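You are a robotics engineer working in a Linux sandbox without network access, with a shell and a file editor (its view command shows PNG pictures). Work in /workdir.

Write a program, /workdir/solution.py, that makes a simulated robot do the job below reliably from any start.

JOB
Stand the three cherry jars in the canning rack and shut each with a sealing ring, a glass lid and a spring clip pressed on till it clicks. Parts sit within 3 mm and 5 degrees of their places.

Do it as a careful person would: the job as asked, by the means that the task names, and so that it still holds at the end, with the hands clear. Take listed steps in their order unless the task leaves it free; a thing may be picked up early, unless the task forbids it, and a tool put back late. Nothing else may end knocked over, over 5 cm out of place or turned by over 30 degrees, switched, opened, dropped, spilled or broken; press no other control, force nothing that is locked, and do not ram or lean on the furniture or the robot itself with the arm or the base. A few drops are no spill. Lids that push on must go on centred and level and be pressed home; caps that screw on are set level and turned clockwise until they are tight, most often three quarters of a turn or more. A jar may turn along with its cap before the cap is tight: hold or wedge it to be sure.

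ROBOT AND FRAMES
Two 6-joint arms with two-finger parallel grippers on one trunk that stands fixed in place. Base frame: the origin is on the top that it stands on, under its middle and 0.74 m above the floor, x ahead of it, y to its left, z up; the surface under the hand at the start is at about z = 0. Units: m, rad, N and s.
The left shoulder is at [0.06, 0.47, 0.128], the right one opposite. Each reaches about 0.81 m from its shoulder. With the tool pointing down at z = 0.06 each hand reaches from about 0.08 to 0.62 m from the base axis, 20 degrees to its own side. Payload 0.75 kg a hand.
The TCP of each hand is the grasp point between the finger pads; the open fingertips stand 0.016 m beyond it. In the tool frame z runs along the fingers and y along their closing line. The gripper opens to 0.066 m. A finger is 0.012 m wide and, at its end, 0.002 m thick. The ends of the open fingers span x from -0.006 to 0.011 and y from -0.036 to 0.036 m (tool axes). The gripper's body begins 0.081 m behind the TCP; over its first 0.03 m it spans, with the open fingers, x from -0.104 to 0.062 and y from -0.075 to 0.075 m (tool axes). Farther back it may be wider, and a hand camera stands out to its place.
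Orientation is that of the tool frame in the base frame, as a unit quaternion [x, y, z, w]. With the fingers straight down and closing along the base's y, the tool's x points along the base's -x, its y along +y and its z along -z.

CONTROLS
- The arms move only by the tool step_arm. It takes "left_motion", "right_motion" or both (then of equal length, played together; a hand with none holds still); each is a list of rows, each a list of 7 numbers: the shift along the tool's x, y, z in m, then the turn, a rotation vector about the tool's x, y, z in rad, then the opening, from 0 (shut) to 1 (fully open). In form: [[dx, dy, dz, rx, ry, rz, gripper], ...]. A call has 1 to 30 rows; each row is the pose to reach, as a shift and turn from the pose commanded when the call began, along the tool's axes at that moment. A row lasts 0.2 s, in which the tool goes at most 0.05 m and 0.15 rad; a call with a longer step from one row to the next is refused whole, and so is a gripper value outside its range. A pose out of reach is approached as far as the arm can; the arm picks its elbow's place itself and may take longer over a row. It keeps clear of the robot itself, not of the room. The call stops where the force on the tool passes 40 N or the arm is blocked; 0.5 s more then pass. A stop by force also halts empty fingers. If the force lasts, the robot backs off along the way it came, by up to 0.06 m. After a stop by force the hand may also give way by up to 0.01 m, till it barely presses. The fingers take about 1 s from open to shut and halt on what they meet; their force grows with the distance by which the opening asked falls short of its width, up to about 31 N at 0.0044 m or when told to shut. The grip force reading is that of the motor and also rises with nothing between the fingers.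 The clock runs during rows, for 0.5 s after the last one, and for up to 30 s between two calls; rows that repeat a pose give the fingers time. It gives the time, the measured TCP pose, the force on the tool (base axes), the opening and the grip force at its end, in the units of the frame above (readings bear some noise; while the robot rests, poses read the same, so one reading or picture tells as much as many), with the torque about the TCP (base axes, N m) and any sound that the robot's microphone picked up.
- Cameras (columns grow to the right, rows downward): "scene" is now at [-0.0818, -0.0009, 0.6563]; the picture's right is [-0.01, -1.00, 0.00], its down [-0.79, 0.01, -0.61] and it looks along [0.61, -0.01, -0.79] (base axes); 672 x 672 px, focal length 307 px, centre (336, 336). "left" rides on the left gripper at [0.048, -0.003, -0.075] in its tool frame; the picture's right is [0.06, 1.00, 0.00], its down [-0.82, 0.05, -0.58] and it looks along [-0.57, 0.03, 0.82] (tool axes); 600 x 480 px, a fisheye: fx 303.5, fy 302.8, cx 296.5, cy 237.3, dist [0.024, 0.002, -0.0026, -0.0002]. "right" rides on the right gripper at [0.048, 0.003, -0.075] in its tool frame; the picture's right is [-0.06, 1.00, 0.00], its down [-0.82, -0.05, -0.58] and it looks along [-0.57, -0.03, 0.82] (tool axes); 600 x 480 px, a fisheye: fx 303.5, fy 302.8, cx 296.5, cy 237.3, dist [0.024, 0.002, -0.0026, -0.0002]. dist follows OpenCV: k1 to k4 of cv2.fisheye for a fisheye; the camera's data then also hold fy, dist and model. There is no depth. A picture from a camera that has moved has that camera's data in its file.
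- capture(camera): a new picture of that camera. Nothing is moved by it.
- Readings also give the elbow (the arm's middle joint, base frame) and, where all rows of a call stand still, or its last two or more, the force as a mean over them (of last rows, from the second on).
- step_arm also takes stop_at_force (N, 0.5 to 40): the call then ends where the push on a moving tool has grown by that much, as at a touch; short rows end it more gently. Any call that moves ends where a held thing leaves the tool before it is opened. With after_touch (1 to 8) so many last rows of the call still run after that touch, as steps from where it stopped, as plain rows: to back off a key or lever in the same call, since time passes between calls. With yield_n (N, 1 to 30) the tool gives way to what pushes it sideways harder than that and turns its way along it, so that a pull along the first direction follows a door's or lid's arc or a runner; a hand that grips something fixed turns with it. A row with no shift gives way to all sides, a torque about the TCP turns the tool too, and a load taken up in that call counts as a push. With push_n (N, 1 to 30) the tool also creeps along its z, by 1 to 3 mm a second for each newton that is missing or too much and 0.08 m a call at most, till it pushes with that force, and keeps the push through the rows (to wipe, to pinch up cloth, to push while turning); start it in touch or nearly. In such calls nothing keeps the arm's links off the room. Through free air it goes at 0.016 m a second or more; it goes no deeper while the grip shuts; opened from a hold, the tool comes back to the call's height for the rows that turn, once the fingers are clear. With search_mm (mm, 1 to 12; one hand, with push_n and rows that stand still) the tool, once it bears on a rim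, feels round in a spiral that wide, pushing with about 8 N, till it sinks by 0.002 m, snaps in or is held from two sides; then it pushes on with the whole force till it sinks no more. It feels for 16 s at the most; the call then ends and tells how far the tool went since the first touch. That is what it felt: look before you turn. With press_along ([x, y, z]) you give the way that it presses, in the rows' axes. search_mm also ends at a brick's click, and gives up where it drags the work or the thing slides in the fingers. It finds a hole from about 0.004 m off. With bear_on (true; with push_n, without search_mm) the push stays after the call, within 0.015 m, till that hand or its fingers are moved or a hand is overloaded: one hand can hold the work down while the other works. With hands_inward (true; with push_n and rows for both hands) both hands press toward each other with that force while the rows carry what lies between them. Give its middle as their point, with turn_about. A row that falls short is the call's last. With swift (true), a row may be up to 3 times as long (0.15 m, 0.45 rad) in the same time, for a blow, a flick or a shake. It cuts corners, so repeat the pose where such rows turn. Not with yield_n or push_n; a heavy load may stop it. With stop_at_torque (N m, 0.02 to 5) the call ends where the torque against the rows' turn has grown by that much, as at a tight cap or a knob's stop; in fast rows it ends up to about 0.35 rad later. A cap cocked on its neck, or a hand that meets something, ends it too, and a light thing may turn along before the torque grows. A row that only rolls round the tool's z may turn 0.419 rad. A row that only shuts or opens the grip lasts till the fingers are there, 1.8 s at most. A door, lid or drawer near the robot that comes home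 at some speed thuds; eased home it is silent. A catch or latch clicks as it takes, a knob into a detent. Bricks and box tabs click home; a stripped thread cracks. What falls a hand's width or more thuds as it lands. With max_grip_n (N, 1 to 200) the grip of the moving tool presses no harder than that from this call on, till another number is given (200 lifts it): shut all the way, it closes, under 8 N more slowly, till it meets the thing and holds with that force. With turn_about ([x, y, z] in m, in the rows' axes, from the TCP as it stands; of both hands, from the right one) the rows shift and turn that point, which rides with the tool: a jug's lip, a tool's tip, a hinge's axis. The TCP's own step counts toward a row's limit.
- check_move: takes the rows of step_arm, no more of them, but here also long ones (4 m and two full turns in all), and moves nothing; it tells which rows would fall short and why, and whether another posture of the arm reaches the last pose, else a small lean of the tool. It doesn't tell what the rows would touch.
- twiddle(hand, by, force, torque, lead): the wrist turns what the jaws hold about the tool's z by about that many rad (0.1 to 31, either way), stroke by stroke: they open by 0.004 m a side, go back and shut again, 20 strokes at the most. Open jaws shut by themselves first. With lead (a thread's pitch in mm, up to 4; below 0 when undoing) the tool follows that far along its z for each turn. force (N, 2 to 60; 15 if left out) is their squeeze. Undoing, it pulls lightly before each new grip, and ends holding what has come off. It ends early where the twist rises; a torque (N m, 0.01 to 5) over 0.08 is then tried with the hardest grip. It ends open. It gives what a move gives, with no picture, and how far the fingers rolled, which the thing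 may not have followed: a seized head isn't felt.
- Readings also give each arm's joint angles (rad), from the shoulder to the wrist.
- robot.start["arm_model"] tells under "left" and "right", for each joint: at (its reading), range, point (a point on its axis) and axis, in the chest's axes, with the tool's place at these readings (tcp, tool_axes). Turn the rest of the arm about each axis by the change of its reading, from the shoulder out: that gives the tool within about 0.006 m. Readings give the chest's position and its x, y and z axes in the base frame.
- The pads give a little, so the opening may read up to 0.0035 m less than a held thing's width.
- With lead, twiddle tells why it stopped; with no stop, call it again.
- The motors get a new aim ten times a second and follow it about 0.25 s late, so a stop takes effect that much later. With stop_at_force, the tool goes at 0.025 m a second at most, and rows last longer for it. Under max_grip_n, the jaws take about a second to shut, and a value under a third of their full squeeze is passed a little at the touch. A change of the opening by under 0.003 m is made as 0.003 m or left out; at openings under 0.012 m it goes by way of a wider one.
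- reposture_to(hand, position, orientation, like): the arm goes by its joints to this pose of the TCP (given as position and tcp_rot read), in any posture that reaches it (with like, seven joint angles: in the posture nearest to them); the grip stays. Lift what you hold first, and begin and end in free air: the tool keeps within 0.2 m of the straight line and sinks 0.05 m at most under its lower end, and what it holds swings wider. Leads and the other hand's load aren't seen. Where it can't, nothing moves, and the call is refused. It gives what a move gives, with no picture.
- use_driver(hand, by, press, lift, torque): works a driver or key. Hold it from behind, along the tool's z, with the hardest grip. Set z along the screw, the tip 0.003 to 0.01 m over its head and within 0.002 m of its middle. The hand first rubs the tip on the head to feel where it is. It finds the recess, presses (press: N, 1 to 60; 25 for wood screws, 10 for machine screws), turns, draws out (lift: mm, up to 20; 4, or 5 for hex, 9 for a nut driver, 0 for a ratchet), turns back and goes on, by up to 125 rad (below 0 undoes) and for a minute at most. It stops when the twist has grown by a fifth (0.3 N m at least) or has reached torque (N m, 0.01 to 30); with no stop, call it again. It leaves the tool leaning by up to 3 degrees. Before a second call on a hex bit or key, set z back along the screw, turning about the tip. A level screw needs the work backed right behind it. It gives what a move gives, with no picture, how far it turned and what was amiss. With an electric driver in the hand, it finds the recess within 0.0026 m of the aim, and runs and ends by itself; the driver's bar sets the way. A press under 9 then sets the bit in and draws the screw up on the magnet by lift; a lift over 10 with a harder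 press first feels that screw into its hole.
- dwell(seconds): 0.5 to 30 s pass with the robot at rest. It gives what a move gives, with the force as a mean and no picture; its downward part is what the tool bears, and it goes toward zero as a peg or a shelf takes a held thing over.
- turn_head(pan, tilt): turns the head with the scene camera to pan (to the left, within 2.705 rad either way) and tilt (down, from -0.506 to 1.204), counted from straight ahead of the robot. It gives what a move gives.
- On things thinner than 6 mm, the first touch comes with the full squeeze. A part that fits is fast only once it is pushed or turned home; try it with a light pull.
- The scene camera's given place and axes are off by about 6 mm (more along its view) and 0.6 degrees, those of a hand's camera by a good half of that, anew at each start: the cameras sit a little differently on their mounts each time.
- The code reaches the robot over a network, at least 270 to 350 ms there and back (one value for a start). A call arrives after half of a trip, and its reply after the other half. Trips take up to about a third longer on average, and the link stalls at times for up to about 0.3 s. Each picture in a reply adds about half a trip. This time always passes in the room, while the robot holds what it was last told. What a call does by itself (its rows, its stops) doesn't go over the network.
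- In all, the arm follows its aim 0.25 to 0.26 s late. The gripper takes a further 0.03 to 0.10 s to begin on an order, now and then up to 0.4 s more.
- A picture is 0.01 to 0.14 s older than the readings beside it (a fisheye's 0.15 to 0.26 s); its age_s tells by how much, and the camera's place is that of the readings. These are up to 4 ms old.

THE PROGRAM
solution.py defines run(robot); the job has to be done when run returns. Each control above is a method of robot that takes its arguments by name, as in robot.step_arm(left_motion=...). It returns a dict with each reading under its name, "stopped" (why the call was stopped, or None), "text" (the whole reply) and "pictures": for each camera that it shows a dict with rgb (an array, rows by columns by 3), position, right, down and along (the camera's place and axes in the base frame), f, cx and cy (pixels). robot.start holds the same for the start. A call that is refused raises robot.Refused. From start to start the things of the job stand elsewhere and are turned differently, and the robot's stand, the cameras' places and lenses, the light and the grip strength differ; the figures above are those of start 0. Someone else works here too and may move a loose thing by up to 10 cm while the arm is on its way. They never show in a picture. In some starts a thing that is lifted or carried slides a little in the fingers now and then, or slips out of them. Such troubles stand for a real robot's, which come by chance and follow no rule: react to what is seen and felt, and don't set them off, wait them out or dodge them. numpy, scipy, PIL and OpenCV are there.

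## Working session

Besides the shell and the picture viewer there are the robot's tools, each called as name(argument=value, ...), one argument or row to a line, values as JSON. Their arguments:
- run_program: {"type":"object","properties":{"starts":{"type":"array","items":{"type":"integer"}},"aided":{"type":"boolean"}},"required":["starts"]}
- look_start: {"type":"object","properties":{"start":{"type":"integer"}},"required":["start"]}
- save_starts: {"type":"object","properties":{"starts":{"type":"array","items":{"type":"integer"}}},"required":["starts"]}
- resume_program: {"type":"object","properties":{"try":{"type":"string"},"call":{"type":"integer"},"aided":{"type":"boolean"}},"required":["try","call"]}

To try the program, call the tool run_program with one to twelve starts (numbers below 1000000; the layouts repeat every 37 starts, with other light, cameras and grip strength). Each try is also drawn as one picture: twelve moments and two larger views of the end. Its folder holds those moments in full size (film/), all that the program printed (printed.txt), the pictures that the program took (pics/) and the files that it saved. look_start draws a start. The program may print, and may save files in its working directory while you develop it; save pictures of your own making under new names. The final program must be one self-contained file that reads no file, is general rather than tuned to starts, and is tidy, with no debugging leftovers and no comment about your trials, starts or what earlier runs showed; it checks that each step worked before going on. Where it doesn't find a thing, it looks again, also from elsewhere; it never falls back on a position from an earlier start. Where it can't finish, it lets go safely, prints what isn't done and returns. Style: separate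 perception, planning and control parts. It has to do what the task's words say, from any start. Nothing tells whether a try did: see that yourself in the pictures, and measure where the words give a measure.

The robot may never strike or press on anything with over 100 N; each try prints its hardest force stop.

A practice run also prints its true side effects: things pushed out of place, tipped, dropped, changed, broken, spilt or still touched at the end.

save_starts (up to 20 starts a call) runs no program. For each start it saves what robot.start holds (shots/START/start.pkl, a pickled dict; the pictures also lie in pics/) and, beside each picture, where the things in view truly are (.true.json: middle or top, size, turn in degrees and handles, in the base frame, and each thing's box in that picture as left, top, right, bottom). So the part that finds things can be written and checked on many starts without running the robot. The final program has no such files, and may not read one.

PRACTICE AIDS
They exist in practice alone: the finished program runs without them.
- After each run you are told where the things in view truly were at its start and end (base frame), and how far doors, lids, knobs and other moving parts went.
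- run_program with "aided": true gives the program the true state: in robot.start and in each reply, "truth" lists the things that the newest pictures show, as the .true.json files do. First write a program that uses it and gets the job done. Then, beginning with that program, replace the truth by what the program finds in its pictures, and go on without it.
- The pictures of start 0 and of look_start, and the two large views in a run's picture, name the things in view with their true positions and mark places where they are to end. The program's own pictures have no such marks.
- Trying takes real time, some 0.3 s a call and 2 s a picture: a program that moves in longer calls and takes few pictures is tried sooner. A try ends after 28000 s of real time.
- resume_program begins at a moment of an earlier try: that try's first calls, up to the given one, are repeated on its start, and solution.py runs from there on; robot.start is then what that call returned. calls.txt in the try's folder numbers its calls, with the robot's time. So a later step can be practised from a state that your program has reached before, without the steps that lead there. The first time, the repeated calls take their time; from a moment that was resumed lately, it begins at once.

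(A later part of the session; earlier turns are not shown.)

```bash
cd /workdir && cat dev/src/70_workcell* dev/src/80_scout* dev/src/90_job*
```

```text
@dataclass
class Load:
    """A thing in a hand, its pose in the tool frame, and the opening at which it was gripped."""
    thing: Thing
    grasp: Grasp
    hold: np.ndarray
    width: float


class Workcell:
    """Both arms among the things that are known: moves through free air, and looks."""

    def __init__(self, robot):
        self.link = Link(robot)
        self.arms = self.link.arms
        self.models = {side: arm.model for side, arm in self.arms.items()}
        self.fixtures = robot_fixtures([arm.nominal.shoulder for arm in self.arms.values()])
        self.world = World()
        self.unexplored = [Box(pose(), (1.0, 1.0, 0.1)), Box(pose(X), (0.52, 1.0, 0.2))]
        self.parked = set()

    def other(self, arm):
        return next(other for other in self.arms.values() if other is not arm)

    def obstacles(self, without=None):
        return self.world.shapes(without) + self.fixtures + self.unexplored

    def planner(self, arm, without=None):
        other, load = self.other(arm), arm.load
        shapes = self.obstacles(without) + arm_shapes(other.model, other.q)
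        if load is None:
            return Planner(arm.model, shapes, arm.opening)
        return Planner(arm.model, shapes, arm.width, apply(load.hold, HULLS[load.thing.kind]))

    def go(self, arm, q, without=None):
        """Move to joint angles along a free path."""
        if q is None or not np.isfinite(q).all():
            raise Trouble(f"the {arm.side} arm can't get to where it is needed")
        self.parked.discard(arm)
        arm.travel(self.planner(arm, without).route(arm.q, q), 0.04 if arm.load is None else 0.028)

    def park(self, arm):
        if arm not in self.parked:
            shoulder = arm.nominal.shoulder
            outward = 0.5 * np.sign(shoulder[1])
            self.go(arm, arm.model.joints(
                pose(shoulder * (1, 1, 0) + 0.22 * heading(outward) + 0.28 * Z, tool_axes(outward))))
            self.parked.add(arm)

    def free_arm(self, side):
        """The arm of that side, with the other one out of its way."""
        self.park(self.other(self.arms[side]))
        return self.arms[side]

    def nearest_side(self, point):
        """The arm for a look at a point: the one that is out already, unless it is far from it."""
        return min(SIDES, key=lambda side: norm(point - self.arms[side].nominal.shoulder)
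                   + 0.15 * (self.arms[side] in self.parked))

    def look(self, arm, target):
        """A picture from where the hand is; near the rack it also tells where the rack stands."""
        view = arm.look()
        if self.world.on_rack(target):
            view.rack = locate_rack(view, self.world.rack)
            if view.rack is not None:
                self.world.furniture["rack"] = view.rack
        return view

    def look_at(self, arm, target, distance, seen=(), **wishes):
        """Go and take a picture of target, from another side than the views in seen."""
        planner, eyes = self.planner(arm), [view.eye for view in seen]
        postures = (plan_view(planner, arm.q, target, distance + more, eyes, **wishes) for more in (0.0, 0.05, 0.12))
        self.go(arm, next((q for q in postures if q is not None), None))
        return self.look(arm, target)

    def overview(self):
        """A picture of the whole table from the head, with both arms out of the way."""
        for arm in self.arms.values():
            self.park(arm)
        self.link.call("turn_head", pan=0.0, tilt=0.95)
        picture = self.link.picture("scene")
        return View(picture, given_camera(picture))


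# =====================================================================================
# The job
# =====================================================================================

class Scout:
    """Learns the arms' errors and finds the things, and finds them again when they have moved."""

    TABLE = ((0.0, -0.68), (0.7, 0.68))
    SPOTS = ((0.2, 0.52), (0.44, 0.52), (0.46, 0.28), (0.44, 0.06), (0.16, 0.06), (0.18, 0.28))
    CALIBRATION_VIEWS = 7
    LIKELY = {"jar": 0.15, "ring": 0.22, "lid": 0.22, "clip": 0.24}
    CERTAIN = {"jar": 0.25, "ring": 0.3, "lid": 0.3, "clip": 0.34}
    # How far off its seat a part may be measured: sideways, in height and in tilt.
    LIMITS = {"jar": (0.003, 0.003, rad(4)), "ring": (0.0015, 0.0013, rad(2.2)),
              "lid": (0.002, 0.002, rad(3.5)), "clip": (0.0022, 0.005, rad(8))}

    def __init__(self, cell):
        self.cell, self.world = cell, cell.world

    def explore(self):
        for _ in range(3):
            self.take_overview()
            if self.calibrate():
                break
        else:
            raise Trouble("the hand cameras don't make out the rack")
        views, plans = self.survey(self.table_spots(0.0))
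        self.measure_furniture(views)
        self.world.loose = [thing for kind in SEATS for thing in self.candidates(kind, views, plans, 3, [])[:3]]
        self.cell.unexplored = []

    def take_overview(self):
        """Find the furniture and the jars roughly."""
        view = self.cell.overview()
        for name in ("rack", "ring board", "clip board", "pot", "leaflet"):
            found = find(name, [view], [Plan(*self.TABLE, 0.004)], 1)
            if found and found[0].score > 0.25:
                self.world.furniture[name] = found[0].frame
        if "rack" not in self.world.furniture:
            raise Trouble("the rack is not to be seen")
        self.world.loose = [jar for jar in find("jar", [view], [Plan(*self.TABLE, 0.002)], 3)[:3]
                            if jar.score > self.LIKELY["jar"]]
        self.cell.unexplored = [Box(pose(), (1.0, 1.0, 0.03 if len(self.world.loose) == 3 else JAR_HEIGHT))]

    def calibrate(self):
        """Look at the rack's holes from many postures; tells whether one model fits all the views."""
        calibration = Calibration(self.cell.models, self.world.rack)
        for side in SIDES:
            arm, used = self.cell.free_arm(side), 0
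            lens = View(self.cell.link.start["pictures"][side], pose())
            postures = rack_viewpoints(self.cell.planner(arm), calibration.rack[:3, 3], 60)
            for _ in range(2 * self.CALIBRATION_VIEWS):
                gains = [calibration.gain(side, q, lens) - travel(arm.q, q) for q in postures]
                self.cell.go(arm, postures.pop(np.argmax(gains)))
                view = arm.look()
                match = match_holes(view, calibration.rack, *((0.04, 0.125, 0.09) if used < 2 else (0.02, 0.05, 0.03)))
                if match is not None:
                    used += 1
                    if calibration.add(side, arm.q, view, *match[:2]) > 1.0:
                        return False
                    self.world.furniture["rack"] = calibration.rack
                if used == self.CALIBRATION_VIEWS:
                    break
            else:
                return False
        return True

    def table_spots(self, stagger):
        """Points that cover the table, each with the arm that is to look at it."""
        return [(side, np.array([x + stagger, sign * (y + stagger), 0.0]))
                for side, sign in (("right", -1), ("left", 1)) for x, y in self.SPOTS]

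    def survey(self, spots):
        views = [self.cell.look_at(self.cell.free_arm(side), spot, 0.3, slant=0.0) for side, spot in spots]
        return views, [Plan.around(spot, 0.17, 0.0015) for _, spot in spots]

    def measure_furniture(self, views):
        """Make the places of the furniture exact, with a look of their own for the tall things."""
        furniture = self.world.furniture
        for name in sorted(furniture.keys() - {"rack"}):
            centre = furniture[name][:3, 3]
            good = best_views(views, centre, 4)
            if name in ("pot", "leaflet"):
                front = centre - (POT_RADIUS * X if name == "pot" else 0.0)
                good = [self.cell.look_at(self.cell.free_arm(self.cell.nearest_side(front)), front, 0.33, along=X)]
            found = place(place(Thing(name, furniture[name]), good, 0.012, 8), good, 0.002) if good else None
            if found and found.score > 0.2:
                furniture[name] = found.frame

    def candidates(self, kind, views, plans, count, known):
        """Likely things of a kind in the views, other than those known; best first."""
        taken = [thing.position for thing in known if thing.kind == kind or kind == "lid"]
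        if kind == "lid":
            taken += list(apply(self.world.rack, CUPS))
        else:
            taken += [self.world.part(kind, cup).position for cup, stack in enumerate(self.world.stacks) if kind in stack]
        return [thing for thing in find(kind, views, plans, count + len(taken))
                if thing.score > self.LIKELY[kind] and all(norm((thing.position - other)[:2]) > 0.025 for other in taken)]

    def inspect(self, thing, side):
        """Measure a loose thing from close by; returns the views, or None if it is not there."""
        arm, views = self.cell.free_arm(side), []
        for _ in range(3):
            views.append(self.cell.look_at(arm, middle(thing), 0.17, views))
            if len(views) > 1:
                found = self.measure(thing, views)
                if found.score > self.CERTAIN[thing.kind]:
                    thing.frame, thing.score = found.frame, found.score
                    return views
        return None

    def measure(self, thing, views):
        """The thing as the views show it, at or near the place where it is taken to be."""
        align_views(views, self.world.rack)
        ring = self.world.ring_under(thing)
        if ring is not None:
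            # The ring shows more plainly than the glass over it, so the lid is known by veiling the ring.
            return Thing("lid", thing.frame, veiled(ring, views))
        options = [place(thing, views, 0.002, 9)]
        if options[0].score < 1.3 * self.CERTAIN[thing.kind] and thing.position[2] < 0.05:
            others = [other for other in self.world.loose if other is not thing]
            plans = [Plan.around(thing.position, 0.04, 0.001)] * len(views)
            options += self.candidates(thing.kind, views, plans, 1, others)[:1]
        best = max(options, key=by_score)
        return max(place(best, views, 0.001, 7), best, key=by_score)

    def confirm(self, arm, thing, views):
        """Take a last look at a thing that the hand is poised over."""
        view = self.cell.look(arm, thing.position)
        if self.world.ring_under(thing) is not None:
            return
        align_views(views + [view], self.world.rack)
        seen = place(thing, views + [view], 0.001)
        score, share = likeness(look_of(seen), seen.frame, view)
        if share > 0.3 and score < 0.4 * thing.score:
            raise Trouble("it has moved")
        thing.frame = seen.frame

    def sits(self, arm, thing, cup):
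        """Look whether a part that was just let go sits as it should."""
        views = [self.cell.look(arm, thing.position)]
        if thing.kind in ("jar", "lid"):
            thing.frame = self.world.seat(thing.kind, cup)
        for _ in range(2):
            views.append(self.cell.look_at(arm, middle(thing), 0.17, views, slant=0.6))
            seen = self.measure(thing, views)
            if seen.score > self.LIKELY[thing.kind]:
                thing.frame = seen.frame
                off = inv(self.world.seat(thing.kind, cup)) @ seen.frame
                errors = norm(off[:2, 3]), abs(off[2, 3]), angle_between(off[:3, 2], Z)
                if np.less(errors, self.LIMITS[thing.kind]).all():
                    return True
        return False

    def search(self, kind, near=None):
        """Find a thing that is missing: round where it was, then all over the table."""
        rounds = [self.table_spots(0.04), self.table_spots(-0.04)]
        if near is not None:
            side, foot = self.cell.nearest_side(near), near * (1, 1, 0)
            rounds.insert(0, [(side, foot + 0.05 * step) for step in spokes(3)])
            self.cell.unexplored = [Drum(pose(foot), 0.13, 0.0, JAR_HEIGHT if kind == "jar" else BLOCK_TOP)]
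        try:
            for spots in rounds:
                for thing in self.candidates(kind, *self.survey(spots), 2, self.world.loose)[:3]:
                    self.world.loose.append(thing)
                    if self.inspect(thing, self.cell.nearest_side(thing.position)):
                        return thing
                    self.world.loose.remove(thing)
        finally:
            self.cell.unexplored = []
        raise Trouble(f"no {kind} is to be found")

    def find_rack(self, arm):
        """Look at the rack from above, wherever within a hand's width it has gone."""
        views = []
        for _ in range(2):
            views.append(self.cell.look_at(arm, self.world.rack[:3, 3], 0.3, views))
            if views[-1].rack is not None:
                return
            for guess in find("rack", views[-1:], [Plan.around(self.world.rack[:3, 3], 0.14, 0.002)], 1)[:1]:
                swing = wrap(bearing(guess.frame[:, 0]) - bearing(self.world.rack[:, 0]), 2 * np.pi / 3)
                rack = locate_rack(views[-1], flat_pose(*guess.position, bearing(self.world.rack[:, 0]) + swing))
                if rack is not None:
                    self.world.furniture["rack"] = rack
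                    return
        raise Trouble("the rack is not to be found")


class Job:
    """Puts the parts in their places one by one, and checks each."""

    MOST_TRIES = 12
    LIFT = 0.025
    # The heights above its seat at which a part is centred on the way down; at the last it is let go.
    STOPS = {"jar": (0.026, 0.0), "ring": (0.009, 0.0045), "lid": (0.014, 0.0005), "clip": (0.032, 0.012, 0.0025)}
    PRESSES = (14, 20, 25, 29, 32, 35)

    def __init__(self, robot):
        self.cell = Workcell(robot)
        self.world = self.cell.world
        self.scout = Scout(self.cell)
        self.current = None

    @property
    def clicked(self):
        return "snap" in self.cell.link.heard

    def do(self):
        self.cell.link.take_over()
        self.scout.explore()
        tries = Counter()
        while True:
            kind, cup = next((step for step in self.open_steps() if tries[step] < self.MOST_TRIES), (None, None))
            if kind is None:
                return
            tries[kind, cup] += 1
            try:
                self.let_go()
                self.advance(kind, cup)
            except Trouble as trouble:
                print(f"{kind} for cup {cup + 1}: {trouble}")

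    def open_steps(self):
        """The parts (kind, cup) that can be worked on next: jars, rings, lids, then clips, the far ones first."""
        for height, kind in enumerate(SEATS):
            shoulder = self.cell.arms["left" if kind in ("jar", "clip") else "right"].nominal.shoulder
            for cup in np.argsort(-norm(apply(self.world.rack, CUPS) - shoulder, axis=1)):
                if len(self.world.stacks[cup]) == height:
                    yield kind, cup

    def advance(self, kind, cup):
        """Bring a part one move nearer to being fast in its place."""
        if self.current not in self.world.loose or self.current.kind != kind:
            self.current = self.choose(kind)
        move, views = self.prepare(self.current, cup)
        arm = self.cell.free_arm(move.side)
        self.pick(arm, self.current, move, views)
        if move.final:
            self.seat(arm, cup, move)
        else:
            self.set_down(arm, move.goal)

    def choose(self, kind):
        """The loose thing of a kind to go on with: one that is on the rack, else the easiest to pick up."""
        def price(thing):
            picks = Handling(self.cell.models, self.cell.obstacles(thing), kind).picks(thing)
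            return min(least(picks), 9.0) - thing.score - 5 * self.world.on_rack(thing.position)

        return min((thing for thing in self.world.loose if thing.kind == kind), key=price, default=None) \
            or self.scout.search(kind)

    def plan(self, thing, cup):
        seatings = plan_seatings(self.cell.models, self.world, self.cell.fixtures, thing.kind, cup, thing)
        return Handling(self.cell.models, self.cell.obstacles(thing), thing.kind).plan(thing, seatings)

    def prepare(self, thing, cup):
        """Measure a thing and plan its next move."""
        views = self.scout.inspect(thing, self.plan(thing, cup).side or self.cell.nearest_side(thing.position))
        if views is None:
            self.world.loose.remove(thing)
            self.current = self.scout.search(thing.kind, thing.position)
            raise Trouble("it was not where it had been seen")
        move = self.plan(thing, cup)
        if move.side is None:
            raise Trouble("there is no way to get it to its seat")
        return move, views

    def pick(self, arm, thing, move, views):
        grasp, spin = move.grasp, inv(thing.frame) @ move.source
        planned, entry = move.source @ grasp.tool, move.source[:3, :3] @ grasp.entry
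        thing.failed += (planned[:3, :3],)
        arm.grip(grasp.opening)
        self.cell.go(arm, arm.model.joints(shifted(planned, entry + APPROACH * Z)))
        self.scout.confirm(arm, thing, views)
        thing.frame = thing.frame @ spin
        goal, up = thing.frame @ grasp.tool, unit(entry)
        arm.settle(shifted(goal, entry), TIP)
        if arm.lower(goal, TIP, up=up) > 0.003:
            arm.shift(entry)
            raise Trouble("the fingers don't get down round it")
        hold = inv(arm.tool) @ thing.frame
        arm.grip(0.0, grasp.force)
        if abs(arm.width - grasp.width) > min(0.003, 0.6 * grasp.width):
            arm.grip(grasp.opening)
            arm.shift(entry)
            raise Trouble("the fingers did not close on it as they should")
        self.world.loose.remove(thing)
        arm.take(Load(thing, grasp, centred(hold, grasp), arm.width))
        arm.shift(self.LIFT * unit(up + Z))
        self.check_hold(arm)
        thing.failed = ()

    def check_hold(self, arm, views=()):
        """Make sure that the thing is still held, and see how it sits in the fingers now."""
        load = arm.load
        if not arm.holding:
            raise Trouble("it has slipped out of the fingers")
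        if views:
            seen = place_held(Thing(load.thing.kind, arm.tool @ load.hold), views, arm.tool)
            if seen.score > self.scout.LIKELY[seen.kind]:
                load.hold = inv(arm.tool) @ seen.frame

    def carry(self, arm, goal, height):
        """Bring the held thing above a goal, keeping to the pose that it is to have there."""
        self.cell.go(arm, arm.model.joints(shifted(goal, height * Z) @ inv(arm.load.hold)))

    def set_down(self, arm, goal):
        """Lay the held thing on the table."""
        kind = arm.load.thing.kind
        self.carry(arm, goal, HEADROOM[kind])
        self.check_hold(arm, [self.cell.look(arm, goal[:3, 3])])
        tool, point = goal @ inv(arm.load.hold), arm.load.hold[:3, 3]
        arm.settle(shifted(tool, 0.012 * Z), point, 0.003)
        arm.lower(tool, point, 0.002)
        self.release(arm)

    def release(self, arm):
        """Open the fingers and lift them clear; the thing counts as loose where it was let go."""
        load = arm.load
        load.thing.frame = arm.tool @ load.hold
        self.world.loose.append(load.thing)
        arm.take(None)
        arm.grip(load.grasp.opening)
        closing = arm.tool[:3, 1]
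        arm.shift(HEADROOM[load.thing.kind] * unit(Z - closing[2] * closing))

    def seat(self, arm, cup, move):
        """Put the held part on its seat."""
        thing, kind = arm.load.thing, arm.load.thing.kind
        spin = flat_pose(0, 0, 0, bearing((inv(self.world.seat(kind, cup)) @ move.goal)[:, 0]))
        for _ in range(3):
            self.carry(arm, self.world.seat(kind, cup) @ spin, HEADROOM[kind])
            self.cell.link.heard.clear()
            if self.aim(arm, cup) and self.insert(arm, self.world.seat(kind, cup) @ spin):
                self.release(arm)
                self.accept(arm, thing, cup)
                return
        raise Trouble("it does not go down on to its seat")

    def aim(self, arm, cup):
        """Above a seat, see where rack and held part are; tells whether the seat is still below."""
        kind, helper = arm.load.thing.kind, self.cell.other(arm)
        seat = self.world.seat(kind, cup)[:3, 3]
        views = []
        if kind != "ring":
            held = apply(arm.tool @ arm.load.hold, HULLS[kind].mean(0))
            views.append(self.cell.look_at(helper, held - 0.01 * Z, 0.19, slant=0.85, along=arm.tool[:3, 1]))
            arm.hide(views[0], [np.sign((views[0].eye - held) @ arm.tool[:3, 1])])
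        views.append(self.cell.look(arm, seat))
        if kind == "ring":
            jar = place_under_ring(self.world.part("jar", cup), views[0])
            if jar.score > self.scout.CERTAIN["jar"]:
                self.world.stacks[cup]["jar"] = inv(self.world.rack) @ jar.frame
                views[0].rack = self.world.rack
        if all(view.rack is None for view in views):
            self.scout.find_rack(helper)
        align_views(views, self.world.rack)
        self.check_hold(arm, views)
        self.cell.park(helper)
        return norm(self.world.seat(kind, cup)[:3, 3] - seat) < 0.006

    def insert(self, arm, goal):
        """Lower the held part on to a goal; if it does not get there, lift it again and say so."""
        kind, hold = arm.load.thing.kind, arm.load.hold
        tool, point = goal @ inv(hold), hold[:3, 3]
        arm.settle(shifted(tool, self.STOPS[kind][0] * Z), point)
        for height in self.STOPS[kind][1:]:
            left = arm.lower(shifted(tool, height * Z), point, 0.0025 if kind in ("jar", "lid") else 0.001)
            self.check_hold(arm)
            if left > 0.004:
                arm.shift((HEADROOM[kind] - height - left) * Z)
                return False
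        if kind == "ring":
            arm.trim(tool, point, 0.0004)
        elif kind != "clip":
            arm.rest()
        return True

    def press(self, part, forces):
        """Press on a part with shut fingers, harder and harder till it clicks; returns how much too high it stays."""
        side, tool = plan_press(self.cell.models, self.cell.obstacles(), part)
        arm, before = self.cell.free_arm(side), self.world.rack
        arm.grip(0.0, 10)
        self.cell.go(arm, arm.model.joints(shifted(tool, 0.03 * Z)))
        self.cell.look(arm, part.position)
        tool = self.world.rack @ inv(before) @ tool
        try:
            arm.settle(shifted(tool, 0.009 * Z), TIP)
            arm.lower(shifted(tool, -0.003 * Z), TIP)
            for force in forces:
                if not self.clicked:
                    arm.press(force)
        except Trouble as trouble:
            print(f"While pressing on the {part.kind}: {trouble}")
        excess = arm.miss(tool, TIP)[2]
        arm.shift(0.03 * Z)
        return excess

    def accept(self, arm, thing, cup):
        """Count a part as being in its place if it is seen to sit there and stands the test of a press."""
        if not self.scout.sits(arm, thing, cup):
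            raise Trouble("it does not sit as it should")
        if thing.kind == "lid" and self.press(thing, (8,)) > 0.003:
            thing.frame = shifted(thing.frame, 0.003 * Z)
            raise Trouble("it does not lie flat")
        if thing.kind == "clip":
            self.press(thing, self.PRESSES)
            if not self.clicked:
                raise Trouble("it has not clicked")
        self.world.loose.remove(thing)
        self.world.stacks[cup][thing.kind] = inv(self.world.rack) @ thing.frame

    def let_go(self):
        """Set down what is still held, and lift the hands clear."""
        for arm in self.cell.arms.values():
            if arm.load is not None and arm.holding:
                self.set_aside(arm)
            elif arm.load is not None:
                thing = arm.load.thing
                thing.frame = pose(apply(arm.tool, TIP) * (1, 1, 0)) @ LOOKS[thing.kind].rest
                self.world.loose.append(thing)
                arm.take(None)
            if self.cell.planner(arm).clearance(arm.q)[0] < 0.01:
                arm.shift(0.04 * Z)

    def set_aside(self, arm):
        load = arm.load
        handling = Handling(self.cell.models, self.cell.obstacles(), load.thing.kind)
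        for rest in RESTS[load.thing.kind][::-1 if load.thing.kind == "clip" else 1]:
            stages = handling.stages(rest)
            away = norm(stages[:, :2, 3] - arm.tool[:2, 3], axis=1)
            for _, goal in handling.landings([(arm.side, load.grasp)], *handling.releases(stages, away, rest.tilts)).values():
                self.set_down(arm, goal)
                return

    def undone(self):
        return [f"{kind} for cup {cup + 1}" for cup, stack in enumerate(self.world.stacks) for kind in SEATS if kind not in stack]


def run(robot):
    job = Job(robot)
    for step in (job.do, job.let_go, job.cell.overview):
        try:
            step()
        except Trouble as trouble:
            print(f"Gave up: {trouble}")
    undone = job.undone()
    print("Not done: " + "; ".join(undone) if undone else "All three jars are in the rack and shut.")
```

```bash
cd /workdir && cat dev/src/60_control* dev/src/30_calibration*; cat dev/h2.py
```

```text
# =====================================================================================
# Control
# =====================================================================================

class Link:
    """Calls to the robot; both arms learn from every reply, and all sounds are kept."""

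    def __init__(self, robot):
        self.robot, self.start = robot, robot.start
        self.heard = []
        self.arms = {side: Arm(self, side) for side in SIDES}

    def call(self, control, **arguments):
        try:
            reply = getattr(self.robot, control)(**arguments)
        except self.robot.Refused as refusal:
            raise Trouble(f"{control} was refused: {refusal}") from None
        self.heard += [reply["heard"]] if reply.get("heard") else []
        for arm in self.arms.values():
            if arm.side + "_position" in reply:
                arm.read(reply)
        return reply

    def picture(self, camera):
        return self.call("capture", camera=camera)["pictures"][camera]

    def take_over(self):
        """Give both arms known aims; they have none at the start, nor after a stop of either."""
        for arm in self.arms.values():
            arm.take_over()


class Arm:
    """Drives one arm, allowing for the sag and the friction of its soft joints."""

    STIFFNESS = np.array([140.0, 270.0, 240.0, 56.0, 108.0, 10.4])
    SAG = np.array([0.0, 0.0026, 0.002, 0.015, 0.012, 0.0])
    FRICTION = np.array([0.002, 0.006, 0.005, 0.0035, 0.0035, 0.0035])
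    LOAD_FRICTION = np.array([0.0, 0.0011, 0.0004, 0.0, 0.002, 0.0])
    LEAST_MOVE = np.array([0.003, 0.002, 0.002, 0.001, 0.001, 0.002])
    ROW_SHIFT, ROW_TURN, MOST_ROWS = 0.048, 0.145, 30

    def __init__(self, link, side):
        self.link, self.side = link, side
        self.model = ArmModel(link.start, side)
        self.nominal = self.model.nominal
        self.opening = FULL_OPENING
        self.load, self.payload = None, 0.0
        self.aim, self.aim_known = None, False
        self.read(link.start)

    @property
    def tool(self):
        return self.model.tool(self.q)

    @property
    def holding(self):
        return abs(self.width - self.load.width) < min(0.004, 0.6 * self.load.width)

    def take(self, load):
        self.load, self.payload = load, JAR_MASS if load and load.thing.kind == "jar" else 0.0

    def read(self, reply):
        """Take the joint angles that best agree with all the readings."""
        nominal, side = self.nominal, self.side
        coarse = np.array(reply[side + "_joint angles"])[nominal.JOINTS] * nominal.sign
        axes = Rotation.from_quat(reply[side + "_tcp_rot"]).as_matrix()

        def misfit(q):
            elbow, _, tool = nominal.chain(q)
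            twist = tool[:3, :3].T @ axes
            return np.r_[(tool[:3, 3] - reply[side + "_position"]) / 1e-4,
                         (twist - twist.T)[[2, 0, 1], [1, 2, 0]] / 1.4e-3,
                         (elbow - reply[side + "_elbow"]) / 3e-4, (q - coarse) / 6e-4]

        value, slope = slopes(misfit, coarse, np.full(6, 1e-5))
        self.q = coarse - np.linalg.lstsq(slope, value, rcond=None)[0]
        self.width = reply[side + "_gripper_width"]

    def _balanced(self, q):
        """The joint command that just bears the weight of arm and payload at q."""
        own = self.nominal.gravity(q)
        return q - self.SAG * own - (self.nominal.gravity(q, self.payload) - own) / self.STIFFNESS

    def _friction(self, q):
        return self.FRICTION + self.LOAD_FRICTION * np.abs(self.nominal.gravity(q, self.payload))

    def _commands(self, path):
        """Joint commands that lead through a path, each joint pulled on by its friction."""
        going, last, commands = np.zeros(6), self.q, []
        idle = np.abs(np.subtract(path, self.q)).max(0) < self.LEAST_MOVE
        for q in path:
            going, last = np.clip(going + (q - last) / self.LEAST_MOVE, -1, 1), q
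            commands.append(np.where(idle, self._balanced(self.q), self._balanced(q) + going * self._friction(q)))
        return np.array(commands)

    def take_over(self):
        """Give the arm a known aim where it stands."""
        command = self._balanced(self.q)
        self.aim = self.nominal.forward(command)
        try:
            self.link.call("reposture_to", hand=self.side, position=self.aim[:3, 3].tolist(),
                           orientation=Rotation.from_matrix(self.aim[:3, :3]).as_quat().tolist(),
                           like=np.insert(command * self.nominal.sign, 2, 0.0).tolist())
            self.aim_known = True
        except Trouble:
            self.aim_known = False

    def _send(self, aims, **options):
        """Play aims of the tool as rows, with rows between them where they lie far apart."""
        rows, last = [], self.aim
        for aim in aims:
            count = int(max(norm(aim[:3, 3] - last[:3, 3]) / self.ROW_SHIFT,
                            norm(to_rotvec(inv(last) @ aim)) / self.ROW_TURN)) + 1
            rows += [blend(last, aim, (k + 1) / count) for k in range(count)]
            last = aim
        for first in range(0, len(rows), self.MOST_ROWS):
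            chunk = rows[first:first + self.MOST_ROWS]
            steps = inv(self.aim) @ np.array(chunk)
            motion = np.c_[steps[:, :3, 3], to_rotvec(steps), np.full(len(chunk), self.opening / FULL_OPENING)]
            reply = self.link.call("step_arm", **{self.side + "_motion": motion.tolist()}, **options)
            self.aim = chunk[-1]
            why = reply["stopped"] or next((reply[key] for key in reply if "out of reach" in key), None)
            if why:
                self.link.take_over()
                raise Trouble(f"the {self.side} arm was stopped: {why}")

    def play(self, path, bias=0.0):
        """Go through joint angles, one set a row."""
        self._send(self.nominal.forward(self._commands(path) + bias))

    def timed(self, corners, pace):
        """Rows along a path in joint space that start and end gently; pace is in metres a row."""
        dense = np.concatenate([corners[:1]] + [
            np.linspace(a, b, int(np.abs(b - a).max() / 0.04) + 2)[1:] for a, b in zip(corners, corners[1:])])
        tools = self.nominal.forward(dense)
        lengths = np.maximum(norm(np.diff(tools[:, :3, 3], axis=0), axis=1),
                             norm(to_rotvec(inv(tools[:-1]) @ tools[1:]), axis=1) / 3.2)
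        along = np.r_[0, np.cumsum(lengths + 1e-9)]
        count = max(2, int(np.ceil(along[-1] / pace)) + 1)
        speeds = np.minimum(1, np.minimum(np.arange(count) + 0.7, count - np.arange(count) - 0.3) / 1.7)
        marks = along[-1] * np.cumsum(speeds) / speeds.sum()
        return np.transpose([np.interp(marks, along, joint) for joint in dense.T])

    def travel(self, corners, pace=0.04):
        """Follow a path through free air."""
        if not self.aim_known:
            self.take_over()
        self.play(self.timed(np.asarray(corners), pace))
        if norm(self.tool[:3, 3] - self.model.tool(corners[-1])[:3, 3]) > 0.02:
            self.take_over()
            raise Trouble(f"the {self.side} arm fell short of its goal")

    def straight(self, start, goal, pace):
        """Joint angles, one set a row, along a straight line between two tool poses."""
        length = max(norm(goal[:3, 3] - start[:3, 3]), norm(to_rotvec(inv(start) @ goal)) / 3.2)
        count = max(1, int(np.ceil(length / pace - 1e-6)))
        path = self.model.joints(np.array([blend(start, goal, (k + 1) / count) for k in range(count)]))
        if not np.all((path > self.nominal.low) & (path < self.nominal.high)):
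            raise Trouble(f"a pose is out of the {self.side} arm's reach")
        return list(path)

    def shift(self, step, pace=0.006):
        """Move the tool along a straight line without turning it."""
        path = self.straight(self.tool, shifted(self.tool, step), pace)
        self.play(path + path[-1:] * 2)

    def miss(self, goal, point):
        """How far a point of the hand is from where it would be with the tool at goal."""
        return apply(self.tool, point) - apply(goal, point)

    def _turns(self, point, step, first):
        """Turns of the joints from first on that move a point of the hand by step and turn the hand least.

        A step of two numbers leaves the point's height free.
        """
        levers = self.nominal.levers(self.q, apply(self.nominal.forward(self.q), point))[first:, :len(step)]
        slope = np.r_[levers.T, 0.03 * self.nominal.axes(self.q)[1][first:].T]
        return np.r_[np.zeros(first), np.linalg.lstsq(slope, np.r_[step, 0, 0, 0], rcond=None)[0]]

    def settle(self, goal, point, within=0.001):
        """Come down on to a pose in free air, again and again till a point of the hand is there."""
        q, above, bias = self.model.joints(goal), shifted(goal, 0.012 * Z), np.zeros(6)
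        for _ in range(3):
            self.play(self.straight(self.tool, above, 0.012) + self.straight(above, goal, 0.004) + [q] * 2, bias)
            if norm(self.miss(goal, point) * (1, 1, 0.6)) < 0.003 and norm(to_rotvec(inv(goal) @ self.tool)) < 0.025:
                break
            bias += 0.7 * np.clip(q - self.q, -0.02, 0.02) * (0, 1, 1, 0, 1, 0)
        return self.trim(goal, point, within)

    def trim(self, goal, point, within):
        """Take out a small level miss with the wrist alone, which backs off to come in at an even pace."""
        rising = self.nominal.levers(self.q, apply(self.nominal.forward(self.q), point))[:, 2]
        back = np.where(rising > 0, 1, -1) * (0, 0, 0, 1, 1, 0)
        bias, upper = -back * self._friction(self.q), self._balanced(self.q)[:3]
        for attempt in range(8):
            miss = self.miss(goal, point)
            if norm(miss[:2]) < within * (1 + attempt / 12):
                break
            q = self.q + self._turns(point, -miss[:2], 3)
            command = np.r_[upper, self._balanced(q)[3:]]
            self._send(self.nominal.forward(command + [0.016 * back, 0.006 * back, bias, bias]))
            bias = bias + (q - self.q) * np.abs(back) * max(0.3, 0.7 / (attempt + 1))
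        return self.miss(goal, point)

    def lower(self, goal, point, within=0.001, up=Z):
        """Bring a point of the hand down to where it is with the tool at goal; returns the height left.

        The last millimetres are left to elbow and wrist, as the shoulder moves in jerks.
        """
        left = self.miss(goal, point) @ up
        for _ in range(3):
            if left < within:
                break
            if left > 0.006:
                self.shift(-self.miss(goal, point), 0.004)
            else:
                self.play(self.q + np.outer((0.35, 0.7, 1, 1, 1), self._turns(point, -self.miss(goal, point), 2)))
            before, left = left, self.miss(goal, point) @ up
            if left > before - 0.0005:
                break
        return left

    def rest(self):
        """Aim at where the arm stands, so that no joint is left straining against its friction."""
        self._send([self.nominal.forward(self._balanced(self.q))] * 2)

    def grip(self, width, force=200):
        """Set the opening and wait for the fingers."""
        self.opening = float(np.clip(width, 0.0, FULL_OPENING))
        self._send([self.aim] * 3, max_grip_n=force)

    def press(self, force):
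        """Push down with the fingertips on what they touch."""
        levers = self.nominal.levers(self.q, apply(self.nominal.forward(self.q), TIP))
        self._send([self.nominal.forward(self._balanced(self.q) - force * levers[:, 2] / self.STIFFNESS)] * 4)

    def look(self):
        """A picture of the hand's camera with the arm at rest."""
        self.rest()
        view = View(self.link.picture(self.side), self.model.camera(self.q))
        view.tool = self.tool
        self.hide(view, (-1, 1))
        view.clear[view.clear.shape[0] * 5 // 6:] = 0.0
        return view

    def hide(self, view, signs):
        """Leave out of a view what the fingers on these sides of the tool cover."""
        fingers = np.r_[finger_points(self.width), [(-0.06, y, -0.06) for y in (-0.08, 0.08)]]
        for sign in signs:
            view.hide(apply(self.tool, fingers[fingers[:, 1] * sign >= 0]))


# =====================================================================================
# Perception
# =====================================================================================

def brightness(view):
    return np.log(view.rgb.mean(2) + 8)


def find_holes(view, centre):
    """Pixels of the round dark holes on the rack's plate around centre."""
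    plan = Plan.around(centre, 0.16, 0.0007)
    grey = plan.draw(view, brightness(view), PLATE_TOP)
    smooth = plan.blur(grey, 0.0012)
    around = np.min([np.roll(smooth, tuple(np.rint(step[:2] * 0.0053 / plan.step).astype(int)), (0, 1))
                     for step in spokes(12)], 0)
    spots = plan.peaks(plan.blur(grey, 0.003) - plan.blur(grey, 0.001), 0.002, 0.02)
    cells = np.rint((spots[:, :2] - plan.low) / plan.step).astype(int)
    spots = spots[(around - smooth)[cells[:, 1], cells[:, 0]] > 0.12]
    return view.project(np.c_[spots[:, :2], np.full(len(spots), PLATE_TOP)])


def align_holes(seen, rack, reach, swing, zoom):
    """Move points seen on the plate so that most of them lie on the rack's holes."""
    plan = Plan.around((0, 0), 0.26, 0.001)
    gaps = cKDTree(HOLES[:, :2]).query(plan.xy, distance_upper_bound=0.008)[0]
    reward = np.exp(-(gaps / 0.0025) ** 2)
    local = apply(inv(rack), seen)
    shifts = Plan.around((0, 0), reach, 0.002).xy.reshape(-1, 1, 2)
    best, moved = -1.0, None
    for angle, scale in itertools.product(np.arange(-swing, swing + 0.01, 0.025),
                                          np.arange(1 - zoom, 1.01 + zoom, 0.03)):
        trials = scale * (local @ turn(2, angle))[:, :2] + shifts
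        cells = np.clip(np.rint((trials - plan.low) / plan.step).astype(int), 0, len(reward) - 1)
        scores = reward[cells[..., 1], cells[..., 0]].sum(1)
        if scores.max() > best:
            best, moved = scores.max(), trials[scores.argmax()]
    return moved


def match_holes(view, rack, reach, swing=0.0, zoom=0.0):
    """Which holes a view shows, their pixels and the camera pose that they imply; or None."""
    pixels = find_holes(view, rack[:3, 3])
    if len(pixels) < 12:
        return None
    holes, tree = apply(rack, HOLES), cKDTree(HOLES[:, :2])
    local = align_holes(view.on_level(pixels, PLATE_TOP), rack, reach, swing, zoom)
    trial = copy.copy(view)
    for gate in (0.004, 0.003, 0.002, 0.001):
        gaps, index = tree.query(local)
        good = gaps < gate
        if good.sum() < 12:
            return None
        fit = least_squares(
            lambda step: (view.project(holes[index[good]], trial.camera @ small_pose(step))
                          - pixels[good]).ravel(), np.zeros(6), loss="soft_l1", f_scale=0.4)
        trial.camera = trial.camera @ small_pose(fit.x)
        local = apply(inv(rack), trial.on_level(pixels, PLATE_TOP))[:, :2]
    if good.sum() < 0.55 * len(pixels) or fit.fun.std() > 0.5:
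        return None
    return index[good], pixels[good], trial.camera


def locate_rack(view, rack):
    """The rack's pose, near the given one, as its holes show it in a view; or None."""
    level = flat_pose(*rack[:2, 3], 0.0, bearing(rack[:, 0]))
    match = match_holes(view, level, 0.008, 0.025) or match_holes(view, level, 0.04, 0.125)
    if match is None:
        return None
    index, pixels, _ = match
    spread = np.array([0.05, 0.05, 0.001, 0.002, 0.002, 0.2])
    weight = np.sqrt(Calibration.HOLES_PER_VIEW / len(index)) / Calibration.PIXEL_NOISE
    fit = least_squares(lambda step: np.r_[step, weight * (view.project(
        apply(level @ small_pose(step * spread), HOLES[index])) - pixels).ravel()], np.zeros(6))
    return level @ small_pose(fit.x * spread)


def align_views(views, rack):
    """Correct the cameras of views that show the rack, so that all show it at this pose."""
    for view in views:
        if view.rack is not None:
            view.camera, view.rack = rack @ inv(view.rack) @ view.camera, rack


def slopes(function, at, steps):
    """A function's value and its derivatives by finite differences."""
    value = function(at)
    return value, np.transpose([(function(at + step) - value) / step.sum() for step in np.diag(steps)])


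class Calibration:
    """Fits both arms' errors and the rack's place to the holes that the hand cameras saw."""

    PIXEL_NOISE = 0.25
    HOLES_PER_VIEW = 12

    def __init__(self, models, rack):
        self.models = models
        self.place = np.array([rack[0, 3], rack[1, 3], bearing(rack[:, 0])])
        self.first_place = self.place.copy()
        self.sightings = []
        size = len(ArmModel.SPREAD)
        self.columns = {side: np.r_[k * size:(k + 1) * size, 2 * size:2 * size + 3]
                        for k, side in enumerate(SIDES)}
        self.spread = np.r_[ArmModel.SPREAD, ArmModel.SPREAD, 0.01, 0.01, 0.1]
        self.information = np.diag(self.spread ** -2)

    @property
    def rack(self):
        return flat_pose(*self.place[:2], 0.0, self.place[2])

    def _linearise(self, side, q, view, index):
        """Where holes should show, how that depends on the unknowns, and the view's weight."""
        model, errors = self.models[side], self.models[side].errors

        def pixels(unknowns):
            model.set_errors(unknowns[:-3])
            rack = flat_pose(*unknowns[-3:-1], 0.0, unknowns[-1])
            return view.project(apply(rack, HOLES[index]), model.camera(q)).ravel()

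        value, slope = slopes(pixels, np.r_[errors, self.place], np.full(len(errors) + 3, 1e-5))
        model.set_errors(errors)
        full = np.zeros((len(value), len(self.spread)))
        full[:, self.columns[side]] = slope
        return value, full, self.HOLES_PER_VIEW / len(index) / self.PIXEL_NOISE ** 2

    def add(self, side, q, view, index, pixels):
        """Take in one view and refit; returns the worst view's misfit in pixels."""
        self.sightings.append((side, q, view, index, pixels))
        for _ in range(3):
            offsets = np.concatenate([self.models[s].errors for s in SIDES]
                                     + [self.place - self.first_place])
            self.information, pull, misfits = np.diag(self.spread ** -2), offsets / self.spread ** 2, []
            for *sighting, seen in self.sightings:
                value, slope, weight = self._linearise(*sighting)
                self.information = self.information + weight * slope.T @ slope
                pull = pull + weight * slope.T @ (value - seen.ravel())
                misfits.append(np.sqrt(np.mean((value - seen.ravel()) ** 2)))
            offsets = offsets - np.linalg.solve(self.information, pull)
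            for s in SIDES:
                self.models[s].set_errors(offsets[self.columns[s][:-3]])
            self.place = self.first_place + offsets[-3:]
        return max(misfits)

    def gain(self, side, q, view):
        """How much a view from these joint angles would tell."""
        _, slope, weight = self._linearise(side, q, view, np.arange(0, len(HOLES), 5))
        return np.linalg.slogdet(self.information + weight * slope.T @ slope)[1]
# ---- dev harness 2
import pickle, time, traceback, sys, functools
np.set_printoptions(precision=1,suppress=True,linewidth=200)
deg=np.degrees
KIND={'open cherry jar':'jar','sealing ring':'ring','glass lid':'lid','spring clip':'clip'}
CENTRE={'clip':-.0065*Z,'lid':.0095*Z,'jar':.0425*Z,'ring':.0045*X+.0015*Z}
class Spy:
    def __init__(s,robot):
        s._r=robot; s.start=robot.start; s.Refused=robot.Refused; s.log=[]; s.truth=robot.start.get('truth') or []; s.n=0; s.clock=0; s.rack=None; s.last={}
    def __getattr__(s,k):
        if k.startswith('__'): raise AttributeError(k)
        def call(**kw):
            if s.n>CAP: raise SystemExit
            cut=k=='step_arm' and inject(kw)
            d=getattr(s._r,k)(**kw); s.n+=1
            if cut: d=dict(d,stopped='injected: the held thing left the tool')
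            s.n+=0; s.clock=d.get('clock',s.clock)
            if k=='capture':
                s.truth=d.get('truth') or []
                for t in s.truth:
                    if t['name']=='canning rack': s.rack=t
            else:
                s.log.append((s.n,k,kw,{a:b for a,b in d.items() if a not in('truth','pictures','text')}))
                if d.get('heard') or d.get('stopped'): T('!!',k,d.get('heard'),d.get('stopped'))
            return d
        return call
TR=open('trace.txt','w');VIEWS=[];EVENTS=[];JOB=None
def T(*a): print('%4d %4.0fs'%(SPY.n,SPY.clock),*a,file=TR,flush=True)
def mm(v): return (np.asarray(v)*1e3).round(1)
def gauge():
    if SPY.rack is None or 'rack' not in JOB.world.furniture: return 0*X
    return (JOB.world.rack[:3,3]-SPY.rack['centre'])*[1,1,0]
def versus(thing,truth=None):
    c=apply(thing.frame,CENTRE[thing.kind]);C=[t for t in (truth or SPY.truth) if KIND.get(t['name'])==thing.kind]
    s='at %s tilt %.0f'%(mm(c).round(),deg(np.arccos(min(1,np.abs(thing.frame[2,:3]).max()))))
    if not C: return s
    t=min(C,key=lambda t:norm(c-t['centre']));return s+' err %s T(tilt %d z %s)'%(mm(c-t['centre']-gauge()),t['tilt'],mm(t['foot_top_z']))
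def wrap_method(cls,name,after=None,before=None):
    f=getattr(cls,name)
    @functools.wraps(f)
    def g(*a,**k):
        if before: before(*a,**k)
        r=f(*a,**k)
        if after: after(r,*a,**k)
        return r
    setattr(cls,name,g)
def stack(): return [f.name for f in traceback.extract_stack() if f.name not in('g','<lambda>','stack','keep_view','look','look_at','<listcomp>')][-3:]
def keep_view(v,side,arm=None):
    v.n=SPY.n;loads={a.side:(a.load.thing.kind,a.tool@a.load.hold,a.tool) for a in JOB.cell.arms.values() if a.load}
    VIEWS.append(dict(n=SPY.n,side=side,tag=stack(),truth=SPY.truth,view={k:x for k,x in vars(v).items() if k not in('rgb','clear','fields')},
        q=arm and arm.q,width=arm and arm.width,loads=loads,rack=JOB.world.furniture.get('rack'),loose=[(t.kind,t.frame) for t in JOB.world.loose],stacks=[dict(s) for s in JOB.world.stacks]))
wrap_method(Arm,'look',lambda v,arm:keep_view(v,arm.side,arm))
wrap_method(Workcell,'overview',lambda v,c:keep_view(v,'scene'))
def after_look(v,cell,arm,target):
    VIEWS[-1].update(target=target,seen_rack=v.rack)
    if norm((target-cell.world.rack[:3,3])[:2])<RACK_RADIUS+.03:
        T('   rack',arm.side[0],stack()[-1],'none' if v.rack is None else '%s yaw %.1f'%(mm(v.rack[:3,3]),deg(bearing(v.rack[:,0]))))
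wrap_method(Workcell,'look',after_look)
wrap_method(Calibration,'add',lambda r,c,side,*a:T('cal',side,'%.2f'%r) if r>.5 or len(c.sightings)%7==0 else 0)
def after_explore(r,s):
    allt={}
    for v in VIEWS:
        for t in v['truth']: allt[t['name'],tuple(t['centre'])]=t
    T('gauge',mm(gauge()),{k:mm(f[:2,3]).round() for k,f in s.world.furniture.items()})
    for th in s.world.loose: T('  found',th.kind,'%.2f'%th.score,versus(th,list(allt.values())))
wrap_method(Scout,'explore',after_explore)
wrap_method(Scout,'inspect',lambda r,s,th,side:T('inspect',th.kind,side[0],r and len(r),'%.2f'%th.score,versus(th)))
wrap_method(Scout,'search',before=lambda s,kind,near=None:T('SEARCH',kind,near is not None and mm(near)))
wrap_method(Scout,'find_rack',before=lambda s,arm:T('FIND RACK'))
def lean(F,g): return deg(angle_between((F@g.tool)[:3,2],-Z))
wrap_method(Job,'advance',before=lambda j,k,c:T('=====',k,'cup',c))
wrap_method(Job,'pick',lambda r,j,arm,th,m,v:T('picked w %.1f'%(arm.width*1e3),'hold',mm(arm.load.hold[:3,3]-inv(m.grasp.tool)[:3,3])),
    before=lambda j,arm,th,m,v:T('move',m.side,'g%d'%GRASPS[th.kind].index(m.grasp),'final' if m.final else 'stage %s'%mm(m.goal[:2,3]),'cost %.2f lean %.0f/%.0f'%(m.cost,lean(m.source,m.grasp),lean(m.goal,m.grasp))))
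wrap_method(Arm,'trim',lambda r,a,*x:T('   trim',mm(r)))
wrap_method(Arm,'lower',lambda r,a,goal,point,*x,**k:T('   lower',mm(a.miss(goal,point))))
_pu=place_under_ring
def place_under_ring(j,v):
    r=_pu(j,v);T('   jar under %.2f'%r.score,mm(r.position-j.position));return r
wrap_method(Arm,'grip',lambda r,a,w,*x:T('   shut w %.1f'%(a.width*1e3)) if w==0 else 0)
wrap_method(Arm,'press',lambda r,a,f:T('   press',f,'tip',mm(apply(a.tool,TIP)),SPY.log[-1][3][a.side+'_wrist_force']))
_ph=place_held
def place_held(th,views,tool):
    view=views[0];r=_ph(th,views,tool);d=inv(tool)@r.frame@inv(th.frame)@tool
    T('   held %.2f'%r.score,'shift',mm(apply(d,TIP)-TIP),'rot',deg(to_rotvec(d)).round(1),versus(r,[v for v in VIEWS if v['n']==view.n][0]['truth']));return r
def after_seat(r,j,arm,th,cup):
    off=inv(j.world.seat(th.kind,cup))@th.frame
    T('SEATED' if r else 'NOT SEATED',th.kind,'%.2f'%rating(look_of(th),th.frame,[LASTV[-1]]),'off',mm(off[:3,3]),versus(th))
LASTV=[];wrap_method(Arm,'look',lambda v,arm:LASTV.__setitem__(slice(None),[v]))
wrap_method(Scout,'sits',after_seat)
wrap_method(Job,'press',lambda r,j,p,f:T('PRESSED',p.kind,mm(r),j.clicked))
wrap_method(Job,'__init__',lambda r,j,robot:globals().__setitem__('JOB',j))
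def on_trouble(self,*a): Exception.__init__(self,*a);T('TROUBLE',*a,stack()[:2])
Trouble.__init__=on_trouble
class _P(pickle.Pickler):
    def reducer_override(s,o):
        if isinstance(o,type) and globals().get(o.__name__) is o and o.__module__==__name__: return (eval,('__import__("sys")._cls["%s"]'%o.__name__,))
        if isinstance(o,Spy): return (dict,())
        return NotImplemented
sys._cls=globals()
def checkpoint(name):
    with open(f'ck_{name}.pkl','wb') as f: _P(f).dump((SPY.n,JOB))
wrap_method(Job,'advance',before=lambda j,k,c:checkpoint('%s%d_%d'%(k,c,SPY.n)))
_run=run
def run(robot):
    global SPY
    SPY=Spy(robot); t=time.time()
    try: (globals().get('experiment') or _run)(SPY)
    except SystemExit: print('CAPPED');T('CAPPED')
    except Exception: traceback.print_exc(file=sys.stdout);traceback.print_exc(file=TR)
    finally:
        pickle.dump(dict(log=SPY.log,views=VIEWS),open('log.pkl','wb'))
        T('calls',SPY.n,'pics',len(VIEWS),'real',round(time.time()-t),'cpu',round(time.process_time()))
def resume(robot,run,n):
    import glob
    global JOB
    d='/workdir/runs/'+run;f=max((f for f in glob.glob(d+'/ck_*') if int(f.split('_')[-1][:-4])<=n),key=lambda f:int(f.split('_')[-1][:-4]))
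    JOB=J=pickle.load(open(f,'rb'))[1];J.cell.link.robot=robot;robot.n=n
    log=pickle.load(open(d+'/log.pkl','rb'))['log']
    for a in J.cell.arms.values():
        s=a.side
        for m,k,kw,rep in log:
            if m>n: break
            if k=='reposture_to' and kw['hand']==s: a.aim=pose(kw['position'],Rotation.from_quat(kw['orientation']).as_matrix())
            if k=='step_arm' and s+'_motion' in kw: r=kw[s+'_motion'][-1];a.aim=a.aim@small_pose(np.array(r[:6]));a.opening=r[6]*FULL_OPENING
        a.read(robot.start)
    J.cell.parked=set()
    return J
def truth_near(kind,p): return min((t for t in SPY.truth if KIND.get(t['name'])==kind),key=lambda t:norm(p-np.array(t['centre'])),default=None)

def carried(path,p,start,goal):
    if p.bare<len(p.points):
        tools=p.model.tool(path);low=(tools[:,2,:3]@p.points[p.bare:].T).min(1)+tools[:,2,3]
        T('   carry len %.0f'%(norm(np.diff(tools[:,:3,3],axis=0),axis=1).sum()*1e3),'z',mm(low[np.linspace(0,len(low)-1,7).astype(int)]).round().astype(int))
wrap_method(Planner,'route',carried)

CAP=1150
DROP=dict(armed=False,row=None,arm=None)
def rng():
    if 'rng' not in DROP: DROP['rng']=np.random.default_rng(int(SPY.start['pictures']['scene']['rgb'].sum())%2**31)
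    return DROP['rng']
def arm_drop(arm,corners,pace=.04):
    if DROP['armed'] and arm.load is not None:
        n=len(arm.timed(np.asarray(corners),pace));DROP.update(armed=False,arm=arm,row=min(n-1,int(rng().uniform(.1,1.2)*n)));T('   will drop at row',DROP['row'],'of',n)
wrap_method(Arm,'travel',before=arm_drop)
def inject(kw):
    if DROP['row'] is None: return False
    arm=DROP['arm'];key=arm.side+'_motion';rows=kw[key];k=DROP['row']
    if k>=len(rows): DROP['row']-=len(rows);return False
    k=min(k,26);rows=[list(r) for r in (rows+[rows[-1]]*3)[:k+3]];arm.opening=min(FULL_OPENING,arm.width+.012)
    for r in rows[k+1:]: r[6]=arm.opening/FULL_OPENING
    kw[key]=rows;DROP['row']=None;return True
```

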